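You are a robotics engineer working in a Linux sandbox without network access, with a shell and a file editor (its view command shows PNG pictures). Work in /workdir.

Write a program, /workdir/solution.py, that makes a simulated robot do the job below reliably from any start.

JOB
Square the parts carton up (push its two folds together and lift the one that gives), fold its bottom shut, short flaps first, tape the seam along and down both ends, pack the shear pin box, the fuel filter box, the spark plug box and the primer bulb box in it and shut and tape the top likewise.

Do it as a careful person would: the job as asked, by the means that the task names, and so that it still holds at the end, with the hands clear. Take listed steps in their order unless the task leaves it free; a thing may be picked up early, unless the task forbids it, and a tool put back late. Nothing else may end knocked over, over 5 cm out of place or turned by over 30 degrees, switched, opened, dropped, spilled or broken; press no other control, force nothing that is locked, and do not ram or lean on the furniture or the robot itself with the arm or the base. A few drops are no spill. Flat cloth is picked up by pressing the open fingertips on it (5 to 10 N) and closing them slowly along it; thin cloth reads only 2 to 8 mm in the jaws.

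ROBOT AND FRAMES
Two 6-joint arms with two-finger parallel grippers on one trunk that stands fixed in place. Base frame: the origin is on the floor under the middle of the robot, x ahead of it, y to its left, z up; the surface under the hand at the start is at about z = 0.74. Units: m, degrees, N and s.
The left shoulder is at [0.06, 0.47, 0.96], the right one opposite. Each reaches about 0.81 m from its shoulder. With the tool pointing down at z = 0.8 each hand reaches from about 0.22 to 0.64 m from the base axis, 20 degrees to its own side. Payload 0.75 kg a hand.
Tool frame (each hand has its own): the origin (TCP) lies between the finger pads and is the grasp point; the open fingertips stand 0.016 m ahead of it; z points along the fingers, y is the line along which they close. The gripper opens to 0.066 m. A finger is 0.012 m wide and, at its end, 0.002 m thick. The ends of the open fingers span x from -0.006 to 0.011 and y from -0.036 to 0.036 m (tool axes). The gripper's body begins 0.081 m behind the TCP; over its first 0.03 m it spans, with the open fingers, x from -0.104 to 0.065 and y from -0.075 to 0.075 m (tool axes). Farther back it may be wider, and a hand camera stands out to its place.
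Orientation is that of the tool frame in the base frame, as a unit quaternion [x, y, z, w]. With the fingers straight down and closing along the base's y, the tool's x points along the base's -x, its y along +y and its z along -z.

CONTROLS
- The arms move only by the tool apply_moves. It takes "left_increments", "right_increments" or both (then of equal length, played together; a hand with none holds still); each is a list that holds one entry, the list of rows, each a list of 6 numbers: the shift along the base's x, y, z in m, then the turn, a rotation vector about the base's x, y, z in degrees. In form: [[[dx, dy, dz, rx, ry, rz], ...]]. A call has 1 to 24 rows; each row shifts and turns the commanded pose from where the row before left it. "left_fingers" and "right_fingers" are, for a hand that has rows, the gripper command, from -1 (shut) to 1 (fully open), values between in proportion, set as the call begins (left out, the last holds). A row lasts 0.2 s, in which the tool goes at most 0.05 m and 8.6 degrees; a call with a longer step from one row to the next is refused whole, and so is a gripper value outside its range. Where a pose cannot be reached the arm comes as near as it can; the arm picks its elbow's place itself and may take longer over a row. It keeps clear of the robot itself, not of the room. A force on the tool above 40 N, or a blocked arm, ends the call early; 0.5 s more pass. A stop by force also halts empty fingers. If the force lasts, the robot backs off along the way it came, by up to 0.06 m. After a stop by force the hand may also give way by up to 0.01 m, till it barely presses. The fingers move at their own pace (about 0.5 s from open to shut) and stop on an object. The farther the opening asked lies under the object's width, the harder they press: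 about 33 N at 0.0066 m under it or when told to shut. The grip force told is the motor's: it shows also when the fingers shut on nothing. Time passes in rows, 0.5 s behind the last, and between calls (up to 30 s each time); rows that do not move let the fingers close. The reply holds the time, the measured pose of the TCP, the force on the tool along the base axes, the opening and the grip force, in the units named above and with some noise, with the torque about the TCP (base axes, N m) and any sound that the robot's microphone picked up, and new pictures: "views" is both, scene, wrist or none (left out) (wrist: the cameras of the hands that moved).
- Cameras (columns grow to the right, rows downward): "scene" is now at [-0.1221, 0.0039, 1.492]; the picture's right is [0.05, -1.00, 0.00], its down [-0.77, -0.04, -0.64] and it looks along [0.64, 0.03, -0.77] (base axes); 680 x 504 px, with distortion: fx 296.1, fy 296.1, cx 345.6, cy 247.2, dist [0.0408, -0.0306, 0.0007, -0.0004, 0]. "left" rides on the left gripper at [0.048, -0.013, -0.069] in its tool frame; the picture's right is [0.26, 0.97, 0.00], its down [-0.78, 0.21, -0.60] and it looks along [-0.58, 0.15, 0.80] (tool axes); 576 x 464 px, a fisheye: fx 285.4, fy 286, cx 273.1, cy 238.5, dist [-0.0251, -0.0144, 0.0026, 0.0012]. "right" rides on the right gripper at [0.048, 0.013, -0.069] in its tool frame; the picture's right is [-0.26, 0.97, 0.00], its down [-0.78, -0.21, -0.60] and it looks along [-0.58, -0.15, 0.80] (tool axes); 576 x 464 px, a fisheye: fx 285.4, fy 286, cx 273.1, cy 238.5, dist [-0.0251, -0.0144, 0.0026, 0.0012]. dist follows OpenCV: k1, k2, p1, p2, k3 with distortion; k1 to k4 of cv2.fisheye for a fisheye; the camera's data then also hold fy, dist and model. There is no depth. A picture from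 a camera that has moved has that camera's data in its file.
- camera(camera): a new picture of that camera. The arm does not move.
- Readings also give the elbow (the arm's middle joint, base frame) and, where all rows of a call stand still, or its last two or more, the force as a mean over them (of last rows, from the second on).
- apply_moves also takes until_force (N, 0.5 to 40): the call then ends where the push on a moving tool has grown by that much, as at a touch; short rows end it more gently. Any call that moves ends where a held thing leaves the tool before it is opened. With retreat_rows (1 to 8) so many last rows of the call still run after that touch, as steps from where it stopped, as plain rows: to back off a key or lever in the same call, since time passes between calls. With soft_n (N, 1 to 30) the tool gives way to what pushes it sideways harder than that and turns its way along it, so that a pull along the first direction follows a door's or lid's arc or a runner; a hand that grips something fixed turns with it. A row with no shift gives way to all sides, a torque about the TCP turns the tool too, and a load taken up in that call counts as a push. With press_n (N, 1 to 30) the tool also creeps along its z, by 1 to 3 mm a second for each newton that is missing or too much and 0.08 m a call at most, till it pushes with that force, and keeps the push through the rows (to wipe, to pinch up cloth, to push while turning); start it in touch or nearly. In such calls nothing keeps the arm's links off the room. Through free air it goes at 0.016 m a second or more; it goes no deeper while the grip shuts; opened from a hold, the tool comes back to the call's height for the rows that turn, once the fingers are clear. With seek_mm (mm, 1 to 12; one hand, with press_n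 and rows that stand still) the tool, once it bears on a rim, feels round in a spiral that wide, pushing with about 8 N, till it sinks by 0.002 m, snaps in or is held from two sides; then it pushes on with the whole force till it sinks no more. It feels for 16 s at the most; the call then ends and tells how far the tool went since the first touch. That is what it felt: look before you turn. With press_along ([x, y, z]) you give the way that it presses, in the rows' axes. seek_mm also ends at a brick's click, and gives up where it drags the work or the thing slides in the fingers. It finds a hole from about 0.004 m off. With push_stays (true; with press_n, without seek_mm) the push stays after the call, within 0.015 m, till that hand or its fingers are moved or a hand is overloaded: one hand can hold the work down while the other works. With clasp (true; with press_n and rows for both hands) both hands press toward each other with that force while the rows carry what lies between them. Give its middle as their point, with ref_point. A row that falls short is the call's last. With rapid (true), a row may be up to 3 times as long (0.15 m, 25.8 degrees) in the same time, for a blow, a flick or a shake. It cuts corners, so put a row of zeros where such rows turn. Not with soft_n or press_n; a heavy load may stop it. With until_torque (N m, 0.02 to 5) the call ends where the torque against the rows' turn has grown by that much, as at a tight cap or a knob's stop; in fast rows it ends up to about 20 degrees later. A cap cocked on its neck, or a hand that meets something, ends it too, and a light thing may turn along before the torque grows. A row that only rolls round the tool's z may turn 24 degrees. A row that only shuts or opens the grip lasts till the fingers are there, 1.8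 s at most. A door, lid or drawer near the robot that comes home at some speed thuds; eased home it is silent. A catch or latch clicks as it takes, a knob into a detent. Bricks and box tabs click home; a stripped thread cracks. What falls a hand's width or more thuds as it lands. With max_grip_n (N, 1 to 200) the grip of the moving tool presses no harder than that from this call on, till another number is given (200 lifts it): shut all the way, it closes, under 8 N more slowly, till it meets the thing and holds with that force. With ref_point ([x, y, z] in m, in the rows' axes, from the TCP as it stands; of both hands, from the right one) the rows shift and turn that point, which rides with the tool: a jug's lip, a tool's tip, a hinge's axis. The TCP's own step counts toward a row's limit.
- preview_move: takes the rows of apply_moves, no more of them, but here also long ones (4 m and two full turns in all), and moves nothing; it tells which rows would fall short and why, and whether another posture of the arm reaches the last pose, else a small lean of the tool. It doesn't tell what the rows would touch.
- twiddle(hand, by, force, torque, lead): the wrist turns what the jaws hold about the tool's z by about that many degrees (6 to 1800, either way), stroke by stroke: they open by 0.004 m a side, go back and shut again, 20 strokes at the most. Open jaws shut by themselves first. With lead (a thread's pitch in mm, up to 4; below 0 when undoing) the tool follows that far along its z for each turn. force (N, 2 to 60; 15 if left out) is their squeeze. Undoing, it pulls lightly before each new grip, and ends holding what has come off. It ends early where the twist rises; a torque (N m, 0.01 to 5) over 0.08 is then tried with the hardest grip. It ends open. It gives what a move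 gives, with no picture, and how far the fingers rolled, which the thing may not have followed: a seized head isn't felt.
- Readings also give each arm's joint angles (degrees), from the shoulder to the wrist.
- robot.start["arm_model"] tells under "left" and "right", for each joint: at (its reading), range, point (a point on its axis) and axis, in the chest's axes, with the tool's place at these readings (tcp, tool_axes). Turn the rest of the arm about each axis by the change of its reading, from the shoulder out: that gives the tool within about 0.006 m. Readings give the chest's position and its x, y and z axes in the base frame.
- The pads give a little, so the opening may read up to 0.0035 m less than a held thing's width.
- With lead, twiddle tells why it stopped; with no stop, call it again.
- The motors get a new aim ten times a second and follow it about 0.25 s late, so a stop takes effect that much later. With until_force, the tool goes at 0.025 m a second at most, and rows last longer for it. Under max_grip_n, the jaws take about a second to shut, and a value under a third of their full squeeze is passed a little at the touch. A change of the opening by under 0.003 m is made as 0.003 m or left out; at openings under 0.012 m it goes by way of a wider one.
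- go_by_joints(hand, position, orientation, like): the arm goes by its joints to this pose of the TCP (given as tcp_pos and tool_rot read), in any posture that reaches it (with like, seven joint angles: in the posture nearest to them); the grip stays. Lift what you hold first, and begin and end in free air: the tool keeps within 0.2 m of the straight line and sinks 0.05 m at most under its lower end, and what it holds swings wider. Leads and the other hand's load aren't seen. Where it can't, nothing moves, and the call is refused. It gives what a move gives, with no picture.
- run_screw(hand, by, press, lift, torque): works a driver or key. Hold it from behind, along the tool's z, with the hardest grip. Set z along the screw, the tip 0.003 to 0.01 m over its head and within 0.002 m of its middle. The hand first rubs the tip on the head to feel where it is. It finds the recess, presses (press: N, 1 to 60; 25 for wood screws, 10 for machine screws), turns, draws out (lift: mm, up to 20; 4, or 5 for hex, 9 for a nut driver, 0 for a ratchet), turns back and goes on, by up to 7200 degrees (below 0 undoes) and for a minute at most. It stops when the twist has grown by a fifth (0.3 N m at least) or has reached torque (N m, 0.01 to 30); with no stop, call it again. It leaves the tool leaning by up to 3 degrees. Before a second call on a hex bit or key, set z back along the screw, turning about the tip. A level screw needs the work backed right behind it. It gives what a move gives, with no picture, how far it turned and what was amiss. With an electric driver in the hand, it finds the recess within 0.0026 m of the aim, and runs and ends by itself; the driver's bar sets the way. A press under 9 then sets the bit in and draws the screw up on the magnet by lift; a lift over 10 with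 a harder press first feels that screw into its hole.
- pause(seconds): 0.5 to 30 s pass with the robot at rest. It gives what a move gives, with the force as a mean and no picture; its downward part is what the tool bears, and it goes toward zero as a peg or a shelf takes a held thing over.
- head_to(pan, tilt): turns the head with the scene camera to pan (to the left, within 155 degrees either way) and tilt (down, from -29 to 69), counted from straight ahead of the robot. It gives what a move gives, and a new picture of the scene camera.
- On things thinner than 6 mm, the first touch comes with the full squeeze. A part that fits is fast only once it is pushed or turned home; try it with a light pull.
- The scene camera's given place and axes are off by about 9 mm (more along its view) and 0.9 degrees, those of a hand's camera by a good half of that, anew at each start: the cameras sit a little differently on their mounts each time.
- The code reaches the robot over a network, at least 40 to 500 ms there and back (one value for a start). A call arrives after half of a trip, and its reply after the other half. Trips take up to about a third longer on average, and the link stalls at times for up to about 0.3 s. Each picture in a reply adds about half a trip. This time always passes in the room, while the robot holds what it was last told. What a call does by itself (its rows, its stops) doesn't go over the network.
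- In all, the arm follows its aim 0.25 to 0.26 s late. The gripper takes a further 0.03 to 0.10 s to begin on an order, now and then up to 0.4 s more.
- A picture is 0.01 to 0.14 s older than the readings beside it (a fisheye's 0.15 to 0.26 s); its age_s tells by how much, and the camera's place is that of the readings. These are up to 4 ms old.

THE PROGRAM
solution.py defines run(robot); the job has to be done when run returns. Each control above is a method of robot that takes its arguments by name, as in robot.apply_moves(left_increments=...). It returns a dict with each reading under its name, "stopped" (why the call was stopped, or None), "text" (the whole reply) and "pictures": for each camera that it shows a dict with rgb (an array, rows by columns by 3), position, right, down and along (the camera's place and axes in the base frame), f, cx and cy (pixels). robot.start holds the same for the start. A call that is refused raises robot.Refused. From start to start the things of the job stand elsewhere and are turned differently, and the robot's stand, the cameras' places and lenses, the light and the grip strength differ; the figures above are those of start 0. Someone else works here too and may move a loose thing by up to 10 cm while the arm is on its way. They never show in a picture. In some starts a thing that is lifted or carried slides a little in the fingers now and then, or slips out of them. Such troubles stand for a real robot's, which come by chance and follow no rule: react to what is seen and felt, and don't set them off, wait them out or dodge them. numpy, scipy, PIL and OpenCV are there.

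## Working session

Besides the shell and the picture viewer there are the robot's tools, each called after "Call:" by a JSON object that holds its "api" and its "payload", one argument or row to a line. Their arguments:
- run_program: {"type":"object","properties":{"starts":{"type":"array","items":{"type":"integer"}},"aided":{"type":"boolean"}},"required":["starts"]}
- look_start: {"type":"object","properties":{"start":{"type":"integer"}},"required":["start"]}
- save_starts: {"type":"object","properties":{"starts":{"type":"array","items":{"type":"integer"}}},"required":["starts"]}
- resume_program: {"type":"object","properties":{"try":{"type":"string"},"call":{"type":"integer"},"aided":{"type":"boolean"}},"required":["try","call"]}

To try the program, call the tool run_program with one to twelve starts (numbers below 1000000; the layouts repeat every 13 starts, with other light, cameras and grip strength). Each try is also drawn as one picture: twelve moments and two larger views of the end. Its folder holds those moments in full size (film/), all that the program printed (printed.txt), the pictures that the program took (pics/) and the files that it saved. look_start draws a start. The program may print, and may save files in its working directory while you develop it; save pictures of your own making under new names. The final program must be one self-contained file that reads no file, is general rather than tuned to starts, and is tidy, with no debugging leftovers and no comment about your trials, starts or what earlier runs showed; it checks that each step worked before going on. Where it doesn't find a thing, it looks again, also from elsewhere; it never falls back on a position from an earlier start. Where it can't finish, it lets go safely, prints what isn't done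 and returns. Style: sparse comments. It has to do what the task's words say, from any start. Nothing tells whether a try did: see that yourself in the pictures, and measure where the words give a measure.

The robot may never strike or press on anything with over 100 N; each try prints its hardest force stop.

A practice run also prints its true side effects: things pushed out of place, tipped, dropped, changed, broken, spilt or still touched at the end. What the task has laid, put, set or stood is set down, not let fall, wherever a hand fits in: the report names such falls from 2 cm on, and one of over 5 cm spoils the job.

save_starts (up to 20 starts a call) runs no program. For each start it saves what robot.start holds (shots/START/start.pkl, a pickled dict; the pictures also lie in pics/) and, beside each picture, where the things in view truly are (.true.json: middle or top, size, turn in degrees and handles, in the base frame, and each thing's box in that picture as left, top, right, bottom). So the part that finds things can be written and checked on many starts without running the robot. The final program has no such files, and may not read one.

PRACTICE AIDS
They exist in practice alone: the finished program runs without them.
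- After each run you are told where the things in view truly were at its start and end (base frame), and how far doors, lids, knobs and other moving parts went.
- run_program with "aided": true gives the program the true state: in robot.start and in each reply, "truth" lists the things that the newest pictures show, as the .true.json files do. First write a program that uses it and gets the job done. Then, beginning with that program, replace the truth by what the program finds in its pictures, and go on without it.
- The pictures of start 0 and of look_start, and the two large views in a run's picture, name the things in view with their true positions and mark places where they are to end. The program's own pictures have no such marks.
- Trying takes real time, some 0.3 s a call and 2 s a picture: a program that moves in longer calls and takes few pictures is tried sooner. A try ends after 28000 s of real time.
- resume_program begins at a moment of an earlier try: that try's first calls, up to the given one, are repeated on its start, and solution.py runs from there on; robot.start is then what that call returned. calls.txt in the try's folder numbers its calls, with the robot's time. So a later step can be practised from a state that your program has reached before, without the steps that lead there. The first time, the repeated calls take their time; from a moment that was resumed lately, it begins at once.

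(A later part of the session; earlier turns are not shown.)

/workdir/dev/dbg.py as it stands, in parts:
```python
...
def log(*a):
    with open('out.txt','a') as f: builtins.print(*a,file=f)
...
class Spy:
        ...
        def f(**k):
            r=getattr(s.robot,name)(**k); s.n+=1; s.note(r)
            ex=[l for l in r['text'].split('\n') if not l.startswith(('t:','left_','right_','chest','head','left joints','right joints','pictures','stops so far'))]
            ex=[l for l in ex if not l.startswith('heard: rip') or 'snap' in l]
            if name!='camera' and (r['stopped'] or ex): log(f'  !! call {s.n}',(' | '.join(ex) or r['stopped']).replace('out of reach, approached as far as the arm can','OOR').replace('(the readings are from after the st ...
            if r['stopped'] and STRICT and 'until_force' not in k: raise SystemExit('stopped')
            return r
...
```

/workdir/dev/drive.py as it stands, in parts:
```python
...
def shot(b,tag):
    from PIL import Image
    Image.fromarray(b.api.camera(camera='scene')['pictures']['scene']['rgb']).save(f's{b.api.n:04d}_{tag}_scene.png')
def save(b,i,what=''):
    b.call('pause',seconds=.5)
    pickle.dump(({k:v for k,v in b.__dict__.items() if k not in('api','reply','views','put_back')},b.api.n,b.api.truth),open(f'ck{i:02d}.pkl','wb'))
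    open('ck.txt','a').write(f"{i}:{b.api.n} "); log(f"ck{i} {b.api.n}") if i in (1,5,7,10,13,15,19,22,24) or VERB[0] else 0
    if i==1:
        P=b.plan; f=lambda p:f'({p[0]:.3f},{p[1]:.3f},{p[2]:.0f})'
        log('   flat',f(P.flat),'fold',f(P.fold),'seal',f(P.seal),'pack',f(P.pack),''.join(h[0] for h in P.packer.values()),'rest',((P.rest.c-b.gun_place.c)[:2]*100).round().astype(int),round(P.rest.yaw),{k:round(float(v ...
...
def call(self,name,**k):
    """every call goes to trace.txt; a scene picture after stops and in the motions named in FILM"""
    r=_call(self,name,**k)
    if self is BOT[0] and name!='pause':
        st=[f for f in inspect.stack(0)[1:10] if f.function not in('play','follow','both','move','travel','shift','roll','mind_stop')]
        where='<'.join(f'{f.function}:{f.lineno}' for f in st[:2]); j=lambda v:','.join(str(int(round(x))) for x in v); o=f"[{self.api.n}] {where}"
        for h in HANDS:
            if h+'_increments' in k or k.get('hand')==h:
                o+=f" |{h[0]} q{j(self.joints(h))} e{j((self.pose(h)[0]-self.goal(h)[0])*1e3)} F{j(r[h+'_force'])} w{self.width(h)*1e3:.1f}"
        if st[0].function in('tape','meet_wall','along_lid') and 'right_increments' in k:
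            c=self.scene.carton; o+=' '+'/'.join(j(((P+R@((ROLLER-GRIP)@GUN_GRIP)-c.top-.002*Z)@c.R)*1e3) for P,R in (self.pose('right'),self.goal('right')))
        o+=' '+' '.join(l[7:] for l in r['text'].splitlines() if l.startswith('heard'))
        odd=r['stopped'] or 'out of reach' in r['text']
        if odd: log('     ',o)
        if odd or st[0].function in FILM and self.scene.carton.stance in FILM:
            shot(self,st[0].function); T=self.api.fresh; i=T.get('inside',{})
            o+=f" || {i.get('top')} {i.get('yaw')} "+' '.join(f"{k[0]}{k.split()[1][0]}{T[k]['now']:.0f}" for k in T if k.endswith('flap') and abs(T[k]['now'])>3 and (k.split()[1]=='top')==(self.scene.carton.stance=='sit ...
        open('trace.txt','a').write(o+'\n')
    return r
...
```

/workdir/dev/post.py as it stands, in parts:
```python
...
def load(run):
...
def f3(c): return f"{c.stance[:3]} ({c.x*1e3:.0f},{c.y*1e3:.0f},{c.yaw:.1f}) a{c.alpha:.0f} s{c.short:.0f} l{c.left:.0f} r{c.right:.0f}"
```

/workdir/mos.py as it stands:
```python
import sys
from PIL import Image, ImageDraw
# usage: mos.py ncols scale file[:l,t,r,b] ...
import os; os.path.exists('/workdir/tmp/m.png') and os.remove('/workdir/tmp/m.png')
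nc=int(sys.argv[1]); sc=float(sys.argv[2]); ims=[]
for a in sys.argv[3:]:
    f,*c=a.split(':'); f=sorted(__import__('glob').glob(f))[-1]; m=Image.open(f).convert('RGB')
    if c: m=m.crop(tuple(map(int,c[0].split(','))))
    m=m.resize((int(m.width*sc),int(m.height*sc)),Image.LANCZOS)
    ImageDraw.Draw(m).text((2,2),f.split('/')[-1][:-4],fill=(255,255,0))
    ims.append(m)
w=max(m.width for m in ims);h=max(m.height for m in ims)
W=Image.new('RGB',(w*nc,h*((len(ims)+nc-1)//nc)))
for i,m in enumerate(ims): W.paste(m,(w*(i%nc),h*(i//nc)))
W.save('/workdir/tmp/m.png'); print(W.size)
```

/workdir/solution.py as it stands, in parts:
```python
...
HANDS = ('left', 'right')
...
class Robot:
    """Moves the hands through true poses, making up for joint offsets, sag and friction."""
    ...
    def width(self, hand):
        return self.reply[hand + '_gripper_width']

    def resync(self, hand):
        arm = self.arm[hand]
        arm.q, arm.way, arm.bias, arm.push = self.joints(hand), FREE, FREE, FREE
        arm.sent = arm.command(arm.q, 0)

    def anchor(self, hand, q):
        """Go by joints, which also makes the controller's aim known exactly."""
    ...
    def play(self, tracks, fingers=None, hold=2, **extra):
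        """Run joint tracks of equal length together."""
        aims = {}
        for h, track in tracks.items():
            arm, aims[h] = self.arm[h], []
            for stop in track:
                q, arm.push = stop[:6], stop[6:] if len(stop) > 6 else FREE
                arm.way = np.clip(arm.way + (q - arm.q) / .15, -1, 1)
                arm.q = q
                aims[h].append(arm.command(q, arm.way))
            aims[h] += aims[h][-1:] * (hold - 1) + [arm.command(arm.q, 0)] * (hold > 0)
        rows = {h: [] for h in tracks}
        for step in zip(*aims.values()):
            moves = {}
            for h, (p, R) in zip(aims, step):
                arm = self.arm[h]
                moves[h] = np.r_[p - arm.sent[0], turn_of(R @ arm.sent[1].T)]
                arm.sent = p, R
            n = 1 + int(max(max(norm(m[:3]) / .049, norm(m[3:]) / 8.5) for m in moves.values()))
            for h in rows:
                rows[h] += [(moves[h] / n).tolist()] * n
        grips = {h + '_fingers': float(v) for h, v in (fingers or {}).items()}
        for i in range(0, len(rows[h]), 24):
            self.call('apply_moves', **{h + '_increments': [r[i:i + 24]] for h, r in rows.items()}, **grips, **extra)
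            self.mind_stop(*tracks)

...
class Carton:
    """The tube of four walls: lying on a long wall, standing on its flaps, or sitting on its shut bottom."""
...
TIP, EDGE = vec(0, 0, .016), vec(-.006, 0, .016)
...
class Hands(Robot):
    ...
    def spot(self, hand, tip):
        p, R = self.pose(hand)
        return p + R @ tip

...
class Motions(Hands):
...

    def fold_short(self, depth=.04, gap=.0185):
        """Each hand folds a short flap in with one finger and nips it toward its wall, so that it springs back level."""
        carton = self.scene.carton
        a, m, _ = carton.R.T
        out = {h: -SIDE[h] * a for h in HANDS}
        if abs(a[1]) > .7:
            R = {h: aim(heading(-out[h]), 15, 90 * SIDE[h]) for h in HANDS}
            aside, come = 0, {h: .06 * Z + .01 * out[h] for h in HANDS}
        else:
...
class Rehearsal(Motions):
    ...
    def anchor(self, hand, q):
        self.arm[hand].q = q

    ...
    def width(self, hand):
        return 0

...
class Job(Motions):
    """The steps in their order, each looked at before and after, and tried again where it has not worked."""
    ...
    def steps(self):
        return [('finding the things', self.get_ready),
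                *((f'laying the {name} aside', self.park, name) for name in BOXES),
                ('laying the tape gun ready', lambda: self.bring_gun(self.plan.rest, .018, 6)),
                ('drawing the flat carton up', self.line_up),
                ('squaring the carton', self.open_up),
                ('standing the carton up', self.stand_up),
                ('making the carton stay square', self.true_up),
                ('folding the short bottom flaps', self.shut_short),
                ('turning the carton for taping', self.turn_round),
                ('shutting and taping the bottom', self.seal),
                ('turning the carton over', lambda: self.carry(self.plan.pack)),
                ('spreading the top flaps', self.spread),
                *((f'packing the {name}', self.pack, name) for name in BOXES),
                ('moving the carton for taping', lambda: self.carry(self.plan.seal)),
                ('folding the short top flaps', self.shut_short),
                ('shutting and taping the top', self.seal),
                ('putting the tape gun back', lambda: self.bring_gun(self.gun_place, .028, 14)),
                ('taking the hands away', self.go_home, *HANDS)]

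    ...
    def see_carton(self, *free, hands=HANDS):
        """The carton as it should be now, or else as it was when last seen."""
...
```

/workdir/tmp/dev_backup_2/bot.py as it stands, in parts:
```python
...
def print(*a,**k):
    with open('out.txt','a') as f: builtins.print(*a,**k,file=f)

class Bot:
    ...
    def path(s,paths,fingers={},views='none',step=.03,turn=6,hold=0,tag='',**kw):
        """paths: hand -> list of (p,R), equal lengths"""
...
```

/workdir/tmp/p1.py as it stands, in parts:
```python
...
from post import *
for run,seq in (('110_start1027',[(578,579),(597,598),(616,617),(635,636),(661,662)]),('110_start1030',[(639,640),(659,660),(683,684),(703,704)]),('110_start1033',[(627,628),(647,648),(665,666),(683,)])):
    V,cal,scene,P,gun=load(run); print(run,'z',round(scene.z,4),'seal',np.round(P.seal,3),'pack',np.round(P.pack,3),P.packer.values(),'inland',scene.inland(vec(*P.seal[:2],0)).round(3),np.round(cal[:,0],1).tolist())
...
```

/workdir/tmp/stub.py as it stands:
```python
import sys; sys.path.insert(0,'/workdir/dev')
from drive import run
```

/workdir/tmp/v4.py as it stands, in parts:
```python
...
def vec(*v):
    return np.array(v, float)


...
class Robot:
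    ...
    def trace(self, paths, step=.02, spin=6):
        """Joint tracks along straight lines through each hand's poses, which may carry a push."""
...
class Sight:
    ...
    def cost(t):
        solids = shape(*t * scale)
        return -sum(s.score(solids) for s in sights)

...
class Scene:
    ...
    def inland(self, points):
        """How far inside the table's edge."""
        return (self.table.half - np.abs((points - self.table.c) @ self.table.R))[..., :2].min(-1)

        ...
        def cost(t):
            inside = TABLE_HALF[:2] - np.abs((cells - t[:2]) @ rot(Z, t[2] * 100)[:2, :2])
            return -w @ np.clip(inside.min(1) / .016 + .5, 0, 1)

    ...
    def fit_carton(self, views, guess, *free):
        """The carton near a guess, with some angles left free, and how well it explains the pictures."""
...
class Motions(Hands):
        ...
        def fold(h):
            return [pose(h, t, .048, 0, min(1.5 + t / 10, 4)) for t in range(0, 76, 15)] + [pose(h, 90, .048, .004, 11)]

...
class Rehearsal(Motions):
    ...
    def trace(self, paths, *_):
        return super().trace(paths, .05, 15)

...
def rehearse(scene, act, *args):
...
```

```bash
cd /workdir && cat > dev/y1.py <<'E'
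"""resume an unaided run: state from its post.pkl"""
from drive import *
import drive,inspect,textwrap,work,core
from PIL import Image
def setup(b,run,place,**carton):
    cal,scene,P,gun=pickle.load(open(f'/workdir/runs/{run}/post.pkl','rb'))
    b.scene,b.plan,b.gun_place=scene,P,gun; scene.gun=P.rest; scene.boxes={}
    scene.carton=b.last_seen=replace(Carton('sitting',scene.z,*place,left=-48,right=-48),**carton)
    for h,(o,m) in zip(HANDS,cal): b.arm[h].offset,b.arm[h].mount=o,m; b.resync(h); b.anchor(h,b.arm[h].q)
def flaps(b):
    T=b.api.fresh; return ' '.join(f"{k[0]}{T[k]['now']:.0f}" for k in sorted(T) if k.endswith('top flap'))+' '+str(T.get('inside',{}).get('top',''))+str(T.get('inside',{}).get('yaw',''))
def chunked(b,name,n=5,cams=('scene',),lines=None):
    """split the calls of a motion, with pictures and readings between"""
    call=Robot.call
    def c(self,what,**k):
        fr=[f for f in inspect.stack(0)[1:8] if f.function==name]
        if self is not b or what!='apply_moves' or not fr or lines and not lines(fr[0]): return call(self,what,**k)
        keys=[x for x in k if x.endswith('increments')]; N=len(k[keys[0]][0])
        if np.abs(k[keys[0]]).sum()<.01: n_=N
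        else: n_=n
        for i in range(0,N,n_):
            r=call(self,what,**{**k,**{x:[k[x][0][i:i+n_]] for x in keys}}); C=b.scene.carton; o=''
            for h in HANDS: o+=f" {h[0]}{((b.spot(h,TIP)-C.top)@C.R*1e3).round().astype(int)} F{(r[h+'_force']@C.R).round().astype(int)} w{b.width(h)*1e3:.0f}/{r[h+'_gripper_force']:.0f}"
            T={}
            for cam in cams: Image.fromarray(b.api.camera(camera=cam)['pictures'][cam]['rgb']).save(f'c{b.api.n:04d}_{cam}.png'); T.update(b.api.fresh)
            b.api.fresh=T; log(f'[{b.api.n}] {fr[0].lineno}',o,flaps(b))
            if r['stopped']: break
        return r
    Job.call=c
def a1027(b):
    setup(b,'110_start1027',(.383,-.052,-21.4)); chunked(b,'fold_short',6,('scene','left'),lambda f:'travel' not in [g.function for g in inspect.stack(0)[1:8]]); b.fold_short(); b.see_carton('short','left','right')
E
cp tmp/stub.py solution.py; echo '{"pre":"import y1; y1.a1027(b)","stop":0}' > dev/cfg.json
```

```text
(no output)
```

Call:
{"api": "resume_program", "payload": {
  "try": "110_start1027",
  "call": 545,
  "aided": true
}}

```text
start 1027: the program ran to its end; ended at 1282 s after 69 calls; force stops 0; side effects: none; picture: runs/112_start1027/film.png
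truly, at the start (base frame, m): shear pin box middle [0.334, -0.263, 0.752], turned -90.0 degrees; parts carton inside top [0.304, 0.028, 0.813], turned -89.0 degrees; fuel filter box middle [0.548, 0.179, 0.758], turned 134.0 degrees; spark plug box middle [0.325, 0.206, 0.753], turned 172.0 degrees; primer bulb box middle [0.612, -0.16, 0.756], turned -104.0 degrees; parts carton left wall middle [0.346, 0.059, 0.748], turned to 2.0 degrees (shut 90.0, open 0.0); parts carton back wall middle [0.348, -0.111, 0.751], turned to 178.0 degrees (shut 90.0, open 0.0); parts carton left bottom flap middle [0.266, 0.058, 0.748], turned to 0.0 degrees (shut 90.0, open 0.0); parts carton back bottom flap middle [0.264, -0.112, 0.751], turned to 0.0 degrees (shut 90.0, open 0.0); parts carton back top flap middle [0.431, -0.11, 0.751], turned to 0.0 degrees (shut 90.0, open 0.0); parts carton left top flap middle [0.426, 0.06, 0.748], turned to 0.0 degrees (shut 90.0, open 0.0); parts carton front bottom flap middle [0.262, 0.028, 0.742], turned to 0.0 degrees (shut 90.0, open 0.0); parts carton front top flap middle [0.43, 0.03, 0.742], turned to 0.0 degrees (shut 90.0, open 0.0); red tape gun middle [0.445, -0.406, 0.769], turned 10.0 degrees
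truly, at the end (base frame, m): parts carton middle [0.406, 0.012, 0.79], turned -22.0 degrees; shear pin box middle [0.356, -0.019, 0.759], turned -111.0 degrees; parts carton inside top [0.38, -0.054, 0.748], turned -22.0 degrees; fuel filter box middle [0.406, -0.038, 0.764], turned 69.0 degrees; spark plug box middle [0.396, -0.034, 0.794], turned -110.0 degrees; primer bulb box middle [0.345, -0.083, 0.773], turned -107.0 degrees; parts carton back top flap middle [0.341, -0.145, 0.861], turned to -49.6 degrees (shut 90.0, open 0.0); parts carton front top flap middle [0.416, 0.038, 0.861], turned to -50.7 degrees (shut 90.0, open 0.0); parts carton left top flap middle [0.315, -0.029, 0.847], turned to 69.4 degrees (shut 90.0, open 0.0); parts carton right top flap middle [0.44, -0.077, 0.832], turned to 94.1 degrees (shut 90.0, open 0.0); parts carton back wall middle [0.351, -0.12, 0.79], turned to 88.9 degrees (shut 90.0, open 0.0); parts carton left wall middle [0.284, -0.016, 0.79], turned to 91.1 degrees (shut 90.0, open 0.0); parts carton right wall middle [0.473, -0.091, 0.79], turned to 91.1 degrees (shut 90.0, open 0.0); parts carton back bottom flap middle [0.364, -0.087, 0.742], turned to 90.0 degrees (shut 90.0, open 0.0); parts carton left bottom flap middle [0.317, -0.03, 0.745], turned to 89.7 degrees (shut 90.0, open 0.0); parts carton front bottom flap middle [0.393, -0.021, 0.742], turned to 90.0 degrees (shut 90.0, open 0.0)
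truly, parts that move: parts carton left wall turns from 90 (shut) to 0 (open) degrees: 2 at the start, 2 to 135 on the way, 91.1 at the end; parts carton back wall turns from 90 (shut) to 0 (open) degrees: 178 at the start, 45 to 178 on the way, 88.9 at the end; parts carton left bottom flap turns from 90 (shut) to 0 (open) degrees: 0 at the start, 0 to 161.5 on the way, 89.7 at the end; parts carton back bottom flap turns from 90 (shut) to 0 (open) degrees: 0 at the start, -14.4 to 90.7 on the way, 90 at the end; parts carton back top flap turns from 90 (shut) to 0 (open) degrees: 0 at the start, -95.7 to 4.3 on the way, -49.6 at the end; parts carton left top flap turns from 90 (shut) to 0 (open) degrees: 0 at the start, -1.8 to 114.8 on the way, 69.4 at the end; parts carton front bottom flap turns from 90 (shut) to 0 (open) degrees: 0 at the start, 0 to 90.6 on the way, 90 at the end; parts carton front top flap turns from 90 (shut) to 0 (open) degrees: 0 at the start, -98 to 3.1 on the way, -50.7 at the end
```

```bash
cd /workdir; ls runs | tail -3; cat runs/112_start1027/out.txt; ls runs/112_start1027 | tr '\n' ' '
```

```text
110_start1030
110_start1033
112_start1027
[6] 363  l[-161    0   35] F[-6  6  1] w66/0 r[159   1  47] F[-6 -8 -1] w66/0 b-50 f-51 l-1 r1 [0.38, -0.048, 0.748]-21.0
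[9] 363  l[-153  -18   32] F[-4  3 -1] w66/0 r[153  19  46] F[ 0 -1  0] w66/0 b-50 f-51 l-1 r4 [0.38, -0.048, 0.748]-21.0
[12] 364  l[-151  -20   32] F[-1  0  0] w66/0 r[152  19  45] F[-1 -2 -1] w66/0 b-50 f-51 l-0 r6 [0.379, -0.048, 0.748]-21.0
[15] 364  l[-149  -20   34] F[ 0  0 -1] w66/0 r[152  20  44] F[4 5 1] w66/0 b-50 f-51 l0 r6 [0.379, -0.048, 0.748]-21.0
[18] 364  l[-150  -20   34] F[ 1  0 -1] w66/0 r[151  20  42] F[2 1 1] w66/0 b-50 f-51 l0 r7 [0.379, -0.048, 0.748]-21.0
[21] 365  l[-119  -24   30] F[-14   7   3] w65/0 r[121  17  36] F[11  9 -2] w65/0 b-50 f-51 l24 r35 [0.383, -0.054, 0.748]-21.0
[24] 365  l[-96 -24   6] F[-11   4   5] w66/0 r[94 20 13] F[4 1 6] w65/0 b-50 f-51 l76 r83 [0.383, -0.054, 0.748]-21.0
[27] 365  l[-88 -23 -18] F[ 4 -2 12] w66/0 r[ 91  21 -21] F[-1 -1  6] w66/0 f-51 l109 r119 [0.383, -0.054, 0.748]-21.0
[30] 365  l[-83 -26 -21] F[ 2 -2 12] w66/0 r[ 92  23 -37] F[0 1 7] w66/0 f-51 l109 r131 [0.383, -0.054, 0.748]-21.0
[33] 366  l[-84 -26 -22] F[ 4 -3 18] w66/0 r[ 93  23 -38] F[1 4 5] w66/1 f-51 l110 r133 [0.383, -0.054, 0.748]-21.0
[36] 366  l[-84 -26 -23] F[ 8 -6 21] w66/0 r[ 92  23 -38] F[-1  3  6] w66/1 f-51 l111 r133 [0.383, -0.053, 0.748]-21.0
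[39] 366  l[-84 -26 -23] F[ 11 -10  24] w66/0 r[ 92  23 -39] F[-3  4 11] w66/1 f-51 l112 r133 [0.383, -0.053, 0.748]-21.0
  !! call 40 stopped in row 4 (right hand): the held thing left the tool; the commanded pose is now the measured one
      [40] c:22<let_go:191 |l q58,34,95,50,26,-99 e8,-8,24 F-3,5,7 w45.7 |r q39,37,91,33,22,-58 e3,2,5 F-2,-2,6 w18.5 
[43] 368  l[-82 -25 -21] F[-4  3  7] w46/26 r[ 96  23 -38] F[-1 -3  6] w18/1 b-67 l113 r161 [0.379, -0.052, 0.748]-21.0
[46] 369  l[-84 -28 -17] F[-6  1  7] w37/26 r[ 98  23 -36] F[2 0 2] w19/2 b-64 f-51 l115 r160 
[49] 370  l[-85 -29 -17] F[-1  2  1] w66/0 r[ 98  24 -36] F[-1 -1  1] w66/1 b-60 f-51 l104 r137 
[52] 371  l[-89 -16 -16] F[-1  1 -4] w66/0 r[ 87  17 -10] F[ 3  4 -4] w66/0 b-50 f-51 l106 r106 
[55] 371  l[-90 -16   5] F[ 8 -5 -4] w66/0 r[90 17 10] F[ 0  1 -5] w66/0 b-50 f-51 l80 r94 
[58] 372  l[-100   85   63] F[ 8 -5 -3] w66/0 r[ 99 -82  72] F[ 4  7 -3] w66/0 b-50 f-51 l69 r94 
[61] 372  l[-102  102   73] F[ 9 -4 -3] w66/0 r[ 100 -100   82] F[ 4  7 -2] w66/0 b-50 f-51 l69 r94 
   [65] fit sit (385,-57,-22.4) a90 s100 l-48 r-47 d(2,-5,-1.0) q0.88 | a91 s69/94 l-51/-50
   [65] fit sit (384,-57,-22.4) a90 s100 l-48 r-47 d(-1,-0,0.0) q0.88 | a91 s69/94 l-51/-50
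   [65] fit sit (384,-58,-22.5) a90 s50 l-48 r-46 d(1,-6,-1.1) q0.88 | a91 s69/94 l-51/-50
   [65] fit sit (386,-50,-21.7) a90 s100 l1 r-52 d(1,7,0.7) q0.83 | a91 s69/94 l-51/-50
   [69] fit sit (384,-57,-22.8) a90 s100 l-47 r-46 d(1,-5,-1.4) q0.92 | a91 s69/94 l-51/-50
   [69] fit sit (384,-57,-22.8) a90 s100 l-47 r-45 d(0,-1,-0.0) q0.92 | a91 s69/94 l-51/-50
   [69] fit sit (383,-58,-22.8) a90 s37 l-49 r-44 d(-0,-6,-1.4) q0.92 | a91 s69/94 l-51/-50
   [69] fit sit (384,-56,-22.9) a90 s100 l-47 r-46 d(-0,0,-0.1) q0.92 | a91 s69/94 l-51/-50
c0005_scene.png c0006_left.png c0008_scene.png c0009_left.png c0011_scene.png c0012_left.png c0014_scene.png c0015_left.png c0017_scene.png c0018_left.png c0020_scene.png c0021_left.png c0023_scene.png c0024_left.png c0026_scene.png c0027_left.png c0029_scene.png c0030_left.png c0032_scene.png c0033_left.png c0035_scene.png c0036_left.png c0038_scene.png c0039_left.png c0042_scene.png c0043_left.png c0045_scene.png c0046_left.png c0048_scene.png c0049_left.png c0051_scene.png c0052_left.png c0054_scene.png c0055_left.png c0057_scene.png c0058_left.png c0060_scene.png c0061_left.png calls.txt film film.png fit0065.pkl fit0069.pkl looks.pkl out.txt pics printed.txt s0041_c_scene.png solution.py trace.txt 
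```

```bash
cd /workdir && P=runs/112_start1027; python3 mos.py 4 1.1 "$P/c0021_left.png:100,60,476,400" "$P/c0024_left.png:100,60,476,400" "$P/c0027_left.png:100,60,476,400" "$P/c0039_left.png:100,60,476,400" "$P/c0046_left.png:100,60,476,400" "$P/c0052_left.png:100,60,476,400"  "$P/c0055_left.png:100,60,476,400" "$P/c0061_left.png:100,60,476,400"; cp tmp/m.png tmp/m1.png;  python3 mos.py 4 2.5 "$P/c0020_scene.png:290,200,470,350" "$P/c0023_scene.png:290,200,470,350" "$P/c0026_scene.png:290,200,470,350" "$P/c0038_scene.png:290,200,470,350" "$P/c0045_scene.png:290,200,470,350" "$P/c0051_scene.png:290,200,470,350" "$P/c0054_scene.png:290,200,470,350" "$P/c0060_scene.png:290,200,470,350"
```

```text
(1652, 748)
(1800, 750)
```

View /workdir/tmp/m1.png

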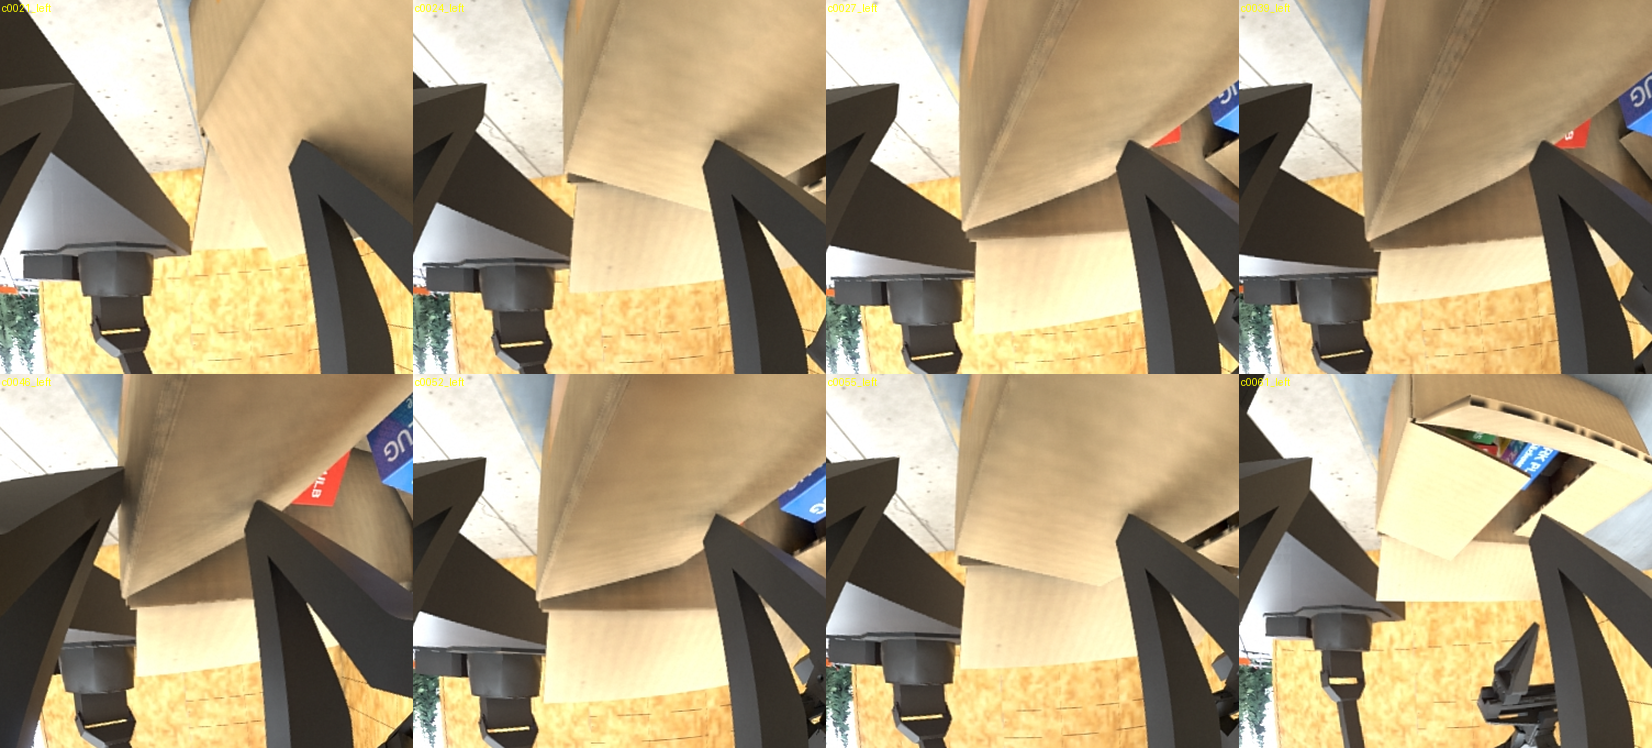

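View /workdir/tmp/m.png

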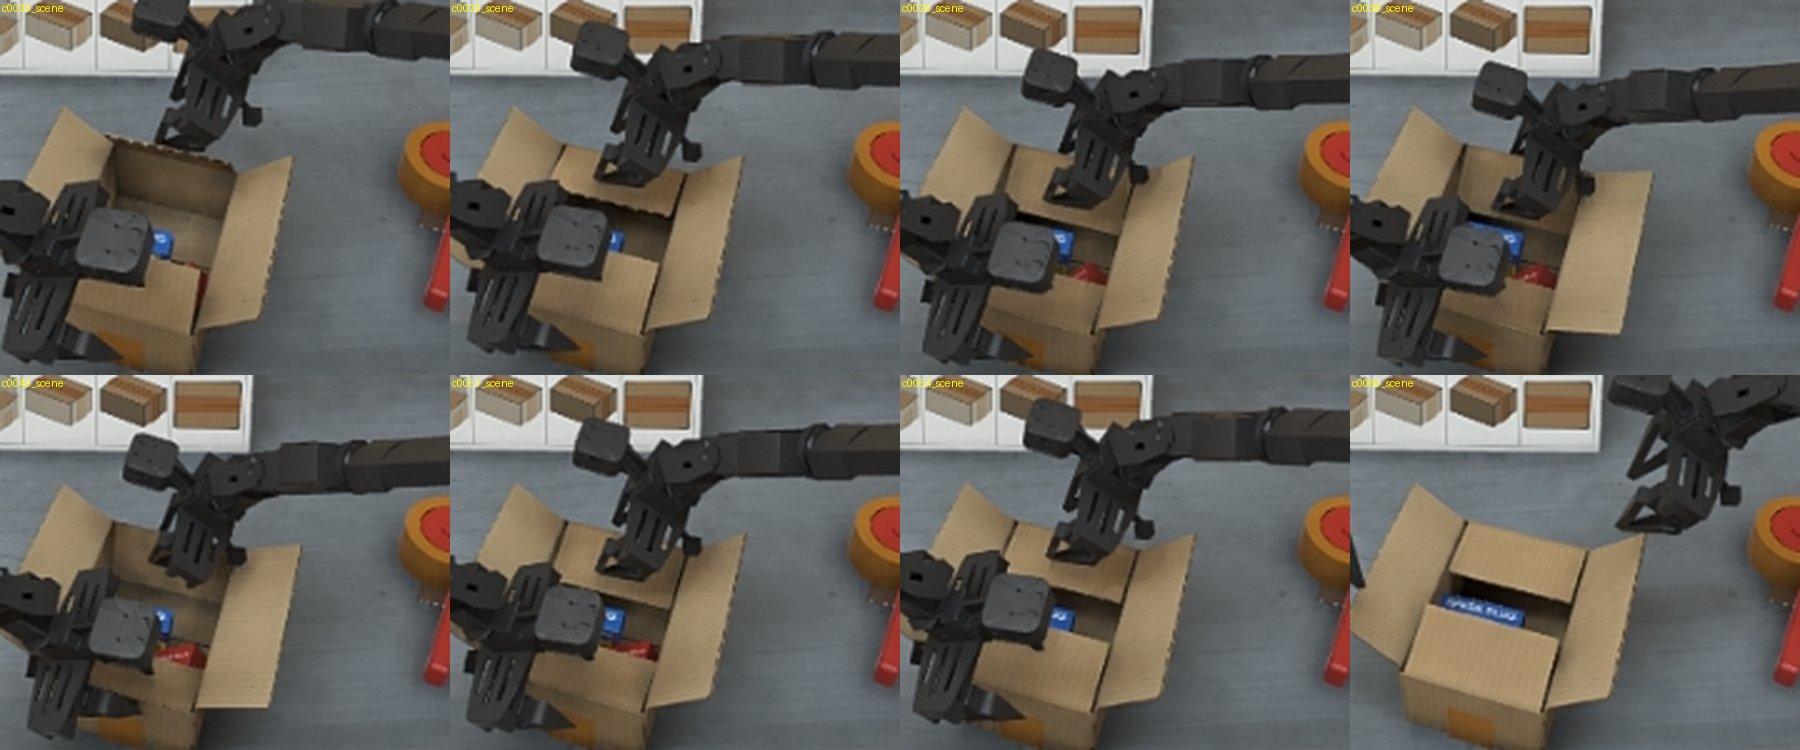

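```bash
cd /workdir
cat > tmp/p2.py <<'E'
import sys; sys.path.insert(0,'dev')
from post import *
for run in ('110_start1033','110_start1030'):
    cal,scene,P,gun=pickle.load(open(f'runs/{run}/post.pkl','rb')); B=P.bare
    print(run,'table',scene.table.c.round(3),round(scene.table.yaw),'leaflet',scene.leaflet.c.round(3),round(scene.leaflet.yaw),'fold',np.round(P.fold,3),scene.inland(vec(*P.fold[:2],0)).round(3),{k:round(float(v),2) for k,v in P.strain.items() if v>.05})
    for x,y in ((.41,.01),(.425,.01),(.44,.01),(.41,.03),(.425,.03),(.44,.03),(.41,.05),(.425,.05),(.41,.07),(.455,-.01),(.44,-.01)):
        o=[]
        for yaw in (-30,-22,-14):
            t=rehearse(B,sealing,x,y,yaw); t.strain.pop('edge',0); o.append(f"{t.cost():.2f} "+','.join(f'{k[:3]}{v:.1f}' for k,v in t.strain.items() if v>.25))
        print(f'  {x} {y} in{scene.inland(vec(x,y,0))*1e3:.0f} | '+' | '.join(o))
E
time python3 tmp/p2.py; grep -h "   flat" runs/09[1-7]*/out.txt | cut -c1-200 | head -20
```

```text
110_start1033 table [0.619 0.264 0.445] 45 leaflet [0.598 0.343 0.878] 32 fold [ 4.05e-01  2.00e-02 -9.00e+01] 0.056 {'leaflet': 0.56, 'edge': 1.08, 'overhang': 1.2, 'table': 1.93, 'limits': 0.39, 'load': 0.53}
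  0.41 0.01 in53 | 900.00 rea30.0 | 0.85 lea0.5,tab0.5,loa0.5 | 1.92 tab0.5,wri0.4,loa1.2
  0.425 0.01 in63 | 900.00 rea30.0 | 1.97 lea1.0,tab0.5,loa0.9 | 902.41 tab0.5,str0.4,wri0.5,loa1.3,rea30.0
  0.44 0.01 in74 | 900.00 rea30.0 | 3.93 lea1.4,tab0.5,lim0.4,loa1.2 | 900.52 lea0.5,tab0.5,rea30.0
  0.41 0.03 in67 | 900.00 rea30.0 | 1.87 lea0.9,tab0.5,loa0.9 | 902.29 tab0.5,str0.4,wri0.3,loa1.3,rea30.0
  0.425 0.03 in77 | 900.00 rea30.0 | 3.59 lea1.3,tab0.5,loa1.2 | 900.45 lea0.4,tab0.5,rea30.0
  0.44 0.03 in88 | 900.00 rea30.0 | 905.49 lea1.8,tab0.5,lim0.3,str0.3,loa1.4,rea30.0 | 901.00 lea0.8,tab0.5,rea30.0
  0.41 0.05 in81 | 900.00 rea30.0 | 8.60 lea1.3,tab0.5,lim2.3,loa1.3 | 900.40 lea0.3,tab0.5,rea30.0
  0.425 0.05 in91 | 900.00 rea30.0 | 905.27 lea1.7,tab0.5,str0.4,loa1.4,rea30.0 | 900.88 lea0.8,tab0.5,rea30.0
  0.41 0.07 in95 | 900.00 rea30.0 | 908.86 lea1.6,tab0.5,lim1.8,str0.4,loa1.6,rea30.0 | 900.77 lea0.7,tab0.5,rea30.0
  0.455 -0.01 in70 | 900.14 str0.4,rea30.0 | 14.42 lea1.5,tab0.5,lim3.2,str0.3,loa1.2 | 900.59 lea0.5,tab0.5,rea30.0
  0.44 -0.01 in60 | 900.00 rea30.0 | 2.46 lea1.0,tab0.5,lim0.6,loa0.9 | 902.84 tab0.5,str0.4,wri0.8,loa1.3,rea30.0
110_start1030 table [0.62  0.197 0.445] 45 leaflet [0.691 0.416 0.878] 58 fold [ 3.9e-01  2.0e-02 -9.0e+01] 0.092 {'overhang': 0.14, 'table': 1.97, 'wrist': 0.05, 'load': 0.21}
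  0.41 0.01 in99 | 900.00 rea30.0 | 0.63 tab0.6,loa0.5 | 1.97 tab0.6,wri0.5,loa1.2
  0.425 0.01 in110 | 900.00 rea30.0 | 1.09 tab0.6,loa0.9 | 902.46 tab0.6,str0.4,wri0.5,loa1.3,rea30.0
  0.44 0.01 in120 | 900.00 rea30.0 | 2.01 tab0.6,lim0.4,loa1.2 | 900.34 tab0.6,rea30.0
  0.41 0.03 in113 | 900.00 rea30.0 | 1.12 tab0.6,loa0.9 | 902.34 tab0.6,str0.4,wri0.3,loa1.3,rea30.0
  0.425 0.03 in124 | 900.00 rea30.0 | 1.87 tab0.6,loa1.2 | 900.34 tab0.6,rea30.0
  0.44 0.03 in134 | 900.00 rea30.0 | 902.41 tab0.6,lim0.3,str0.3,loa1.4,rea30.0 | 900.34 tab0.6,rea30.0
  0.41 0.05 in127 | 900.00 rea30.0 | 7.14 tab0.6,lim2.3,loa1.3 | 900.34 tab0.6,rea30.0
  0.425 0.05 in138 | 900.00 rea30.0 | 902.44 tab0.6,str0.4,loa1.4,rea30.0 | 900.34 tab0.6,rea30.0
  0.41 0.07 in141 | 900.00 rea30.0 | 906.32 tab0.6,lim1.8,str0.4,loa1.6,rea30.0 | 900.34 tab0.6,rea30.0
  0.455 -0.01 in117 | 900.14 str0.4,rea30.0 | 12.59 tab0.6,lim3.3,str0.3,loa1.2 | 900.35 tab0.6,rea30.0
  0.44 -0.01 in106 | 900.00 rea30.0 | 1.44 tab0.6,lim0.6,loa0.9 | 902.89 tab0.6,str0.4,wri0.8,loa1.3,rea30.0
   flat (0.450,-0.030,-90) fold (0.390,0.020,-90) seal (0.410,-0.010,-22) pack (0.385,0.020,0) llll rest [-10  -6] -10 {'table': 1.9}
   flat (0.450,-0.030,-90) fold (0.390,0.000,-90) seal (0.380,-0.050,-22) pack (0.385,0.000,0) rrll rest [0 0] -48 {'platform': 0.3, 'table': 2.2}
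   flat (0.435,-0.010,-90) fold (0.405,0.020,-90) seal (0.410,0.010,-22) pack (0.400,0.060,0) llll rest [-12  -4] -8 {'leaflet': 0.5, 'edge': 1.1, 'table': 1.8, 'limits': 0.4, 'load': 0.5}
   flat (0.450,-0.030,-98) fold (0.390,0.000,-90) seal (0.365,-0.010,-22) pack (0.370,0.000,0) rrll rest [0 0] -33 {'leaflet': 1.0, 'platform': 0.3, 'table': 1.6}
   flat (0.435,-0.030,-90) fold (0.390,0.000,-90) seal (0.380,-0.050,-22) pack (0.385,0.000,0) rrll rest [2 0] -40 {'table': 1.6}
   flat (0.480,0.030,-82) fold (0.390,0.020,-90) seal (0.410,-0.010,-22) pack (0.385,0.020,0) llll rest [ -8 -10] -14 {'table': 2.0}
   flat (0.450,-0.010,-90) fold (0.405,0.020,-90) seal (0.410,0.010,-22) pack (0.400,0.060,0) llll rest [-12  -4] -8 {'leaflet': 0.5, 'edge': 1.1, 'overhang': 1.2, 'table': 1.9, 'limits': 0.5, 'load':
   flat (0.450,-0.030,-90) fold (0.390,0.000,-90) seal (0.380,-0.050,-22) pack (0.385,0.000,0) rrll rest [0 0] -35 {'table': 2.1}
   flat (0.450,-0.030,-90) fold (0.390,0.000,-90) seal (0.380,-0.050,-22) pack (0.385,0.000,0) rrll rest [4 0] -28 {'table': 1.9}
   flat (0.435,-0.030,-90) fold (0.390,0.000,-90) seal (0.395,-0.050,-22) pack (0.385,0.000,0) rrll rest [0 0] -36 {'table': 1.2}
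   flat (0.450,-0.010,-90) fold (0.405,0.020,-90) seal (0.410,0.010,-22) pack (0.400,0.060,0) llll rest [-12  -4] -8 {'leaflet': 0.5, 'edge': 1.1, 'overhang': 1.2, 'table': 1.9, 'limits': 0.4, 'load':
   flat (0.435,-0.030,-90) fold (0.390,0.000,-90) seal (0.380,-0.050,-22) pack (0.385,0.000,0) rrll rest [0 0] -31 {'table': 1.2}
   flat (0.480,0.030,-82) fold (0.390,0.020,-90) seal (0.410,-0.010,-22) pack (0.385,0.020,0) llll rest [ -8 -10] -14 {'table': 2.0}
   flat (0.450,-0.030,-90) fold (0.390,0.000,-90) seal (0.380,-0.050,-22) pack (0.385,0.000,0) rrll rest [0 0] -31 {'table': 2.1}
   flat (0.435,-0.030,-90) fold (0.390,0.000,-90) seal (0.380,-0.050,-22) pack (0.385,0.000,0) rrll rest [0 0] -24 {'table': 1.5}
real	0m6.183s
user	0m6.155s
sys	0m0.104s
```

```bash
cd /workdir && for f in runs/08[89]*/out.txt runs/09*/out.txt; do grep -h "\] in " $f | sed 's/ *\[[0-9]*\] in //; s/True //' | tr '\n' '|' ; echo " $(echo $f | cut -d/ -f2)"; done | grep "|" | cut -c1-200
```

```text
shear [ 7. -1.] 7 -1 9|fuel  False [134. 292.] 0 62 0|fuel  [-3.  0.] 7 -1 8|spark [-1.  1.] 42 -1 7|prime [ 9. -1.] 7 0 9| 088_start1
shear [ 9. -4.] 7 0 9|fuel  [ 3. -4.] 8 0 12|spark [ 1. -3.] 42 0 12|prime [ 6. -6.] 7 0 0| 088_start2
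shear [ 6. -0.] 7 0 9|fuel  [0. 0.] 6 -1 7|spark [ 3. -3.] 42 0 7|prime [7. 1.] 7 0 11| 091_start5
shear [ 0. -3.] 10 1 3|fuel  [-6. -1.] 9 -1 14|spark [-2.  1.] 44 1 13|prime [ 6. -0.] 8 1 11| 091_start9
shear [9. 5.] 7 -4 9|fuel  [4. 3.] 13 -3 65|spark [-1. -0.] 46 1 16|prime [-20.  -1.] 4 -1 0| 092_start10
shear [16. -0.] 4 4 0|fuel  [12.  1.] 10 7 91|spark [-25.  -3.] 28 3 90|prime [ 2. 13.] 14 2 90| 092_start3
shear [8. 4.] 8 -3 11|fuel  [8. 1.] 18 1 31|spark [-9.  3.] 28 2 82|prime [-16.  -5.] 4 1 0| 092_start7
shear [ 1. -1.] 7 -1 9|fuel  [-9.  1.] 6 -1 6|spark [-8.  0.] 41 1 7|prime [-2. -1.] 7 0 12| 096_start11
shear [7. 3.] 11 -1 19|fuel  [-5.  1.] 10 -1 17|spark [-3. -1.] 44 0 16|prime [7. 1.] 9 -1 18| 096_start12
shear [ 3. -1.] 9 0 1|fuel  [-2. -4.] 8 1 11|spark False [-115.  599.] 0 -53 0|spark [-1. -1.] 42 -1 10|prime [5. 0.] 7 0 11| 096_start6
shear [-8. -7.] 7 0 0|fuel  [-8. -0.] 8 1 12|spark [-3.  0.] 42 1 7|prime [-2. -7.] 7 1 13| 097_start13
shear [-8.  1.] 7 0 0|fuel  [-10.   1.] 7 0 9|spark [-7.  2.] 42 0 7|prime [-4.  2.] 7 0 0| 097_start16
shear [ 5. -1.] 8 1 12|fuel  [-7.  1.] 8 1 12|spark [-4.  3.] 43 1 11|prime [ 6. -4.] 7 3 11| 097_start17
shear [-1. -6.] 9 0 1|fuel  [-7. -1.] 8 1 12|spark [-6.  1.] 42 1 11|prime [ 2. -9.] 7 0 11| 097_start21
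```

```bash
cd /workdir && python3 - <<'E'
import glob,re,collections
D=collections.defaultdict(list)
for f in sorted(glob.glob('runs/09[1-7]*/trace.txt')+glob.glob('runs/10[4-8]*/trace.txt')):
    L=[l for l in open(f)]
    groups=[];cur=[]
    for l in L:
        if 'fold_short' in l.split('|')[0]: cur.append(l)
        elif cur: groups.append(cur);cur=[]
    for g in groups:
        k=next((i for i,l in enumerate(g) if 'let_go' in l),None)
        if k is None: continue
        j=max(i for i in range(k) if 'settle' not in g[i])
        e=re.findall(r' e(-?\d+,-?\d+,-?\d+)',g[j]); nxt=next(l for l in g[k+1:] if 'let_go' not in l)
        print(f.split('/')[1],' '.join(f'{x:10}' for x in e),re.findall(r' w([\d.]+)',nxt))
E
cat > tmp/p3.py <<'E'
import sys; sys.path.insert(0,'dev')
from post import *
V,cal,scene,P,gun=load('110_start1027'); scene.gun=P.rest
views,guess,free,c,T=pickle.load(open('runs/112_start1027/fit0065.pkl','rb'))
for vs in (views,[V[616],V[617]]):
    g,s=scene.fit_carton(vs,replace(guess,left=-48,right=-48,short=90),'short','left','right'); print(f3(g),s,[v.p.round(3) for v in vs])
Image.fromarray(np.hstack([v.rgb for v in views])).save('tmp/m.png')
E
python3 tmp/p3.py
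```

```text
091_start5 2,-1,6     1,2,7      ['17.3', '18.1']
091_start5 2,-3,5     -1,3,5     ['17.9', '19.4']
091_start9 2,-2,4     2,3,7      ['18.9', '18.9']
091_start9 2,-3,6     0,2,7      ['18.9', '19.2']
092_start10 1,-3,7     1,2,5      ['17.7', '18.7']
092_start10 1,-3,7     -4,9,17    ['18.4', '33.8']
092_start3 1,-3,5     2,3,4      ['17.8', '18.5']
092_start3 1,-3,6     -6,12,16   ['18.8', '36.3']
092_start7 1,-2,6     1,2,6      ['17.3', '17.5']
092_start7 1,-2,5     -2,11,18   ['19.3', '31.3']
096_start11 2,-2,5     2,2,5      ['18.2', '17.8']
096_start11 1,-3,5     0,3,7      ['17.5', '17.0']
096_start12 2,-1,4     2,2,6      ['18.9', '17.6']
096_start12 1,-3,6     0,1,6      ['17.4', '19.9']
096_start6 1,-1,5     2,1,6      ['17.8', '17.9']
096_start6 1,-3,5     0,2,6      ['17.9', '17.5']
097_start13 2,-3,5     2,2,6      ['17.9', '18.2']
097_start13 1,-3,6     1,4,7      ['17.4', '18.5']
097_start16 1,-2,4     2,1,7      ['17.6', '17.6']
097_start16 1,-3,6     -1,3,6     ['18.0', '17.3']
097_start17 1,-2,5     3,1,5      ['18.3', '19.2']
097_start17 2,-3,7     0,2,6      ['17.6', '17.7']
097_start21 0,-2,4     2,3,6      ['19.2', '18.7']
097_start21 1,-3,6     0,4,7      ['17.6', '19.1']
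104_start1015 2,-2,6     1,0,6      ['18.5', '18.7']
105_start1015 2,-3,6     1,2,6      ['17.7', '17.0']
sit (384,-57,-22.5) a90 s100 l-48 r-46 0.87656605 [array([0.303, 0.152, 1.06 ]), array([ 0.263, -0.259,  1.069])]
sit (384,-55,-23.2) a90 s77 l-48 r-46 0.9627031 [array([0.306, 0.154, 1.056]), array([ 0.258, -0.257,  1.071])]
```

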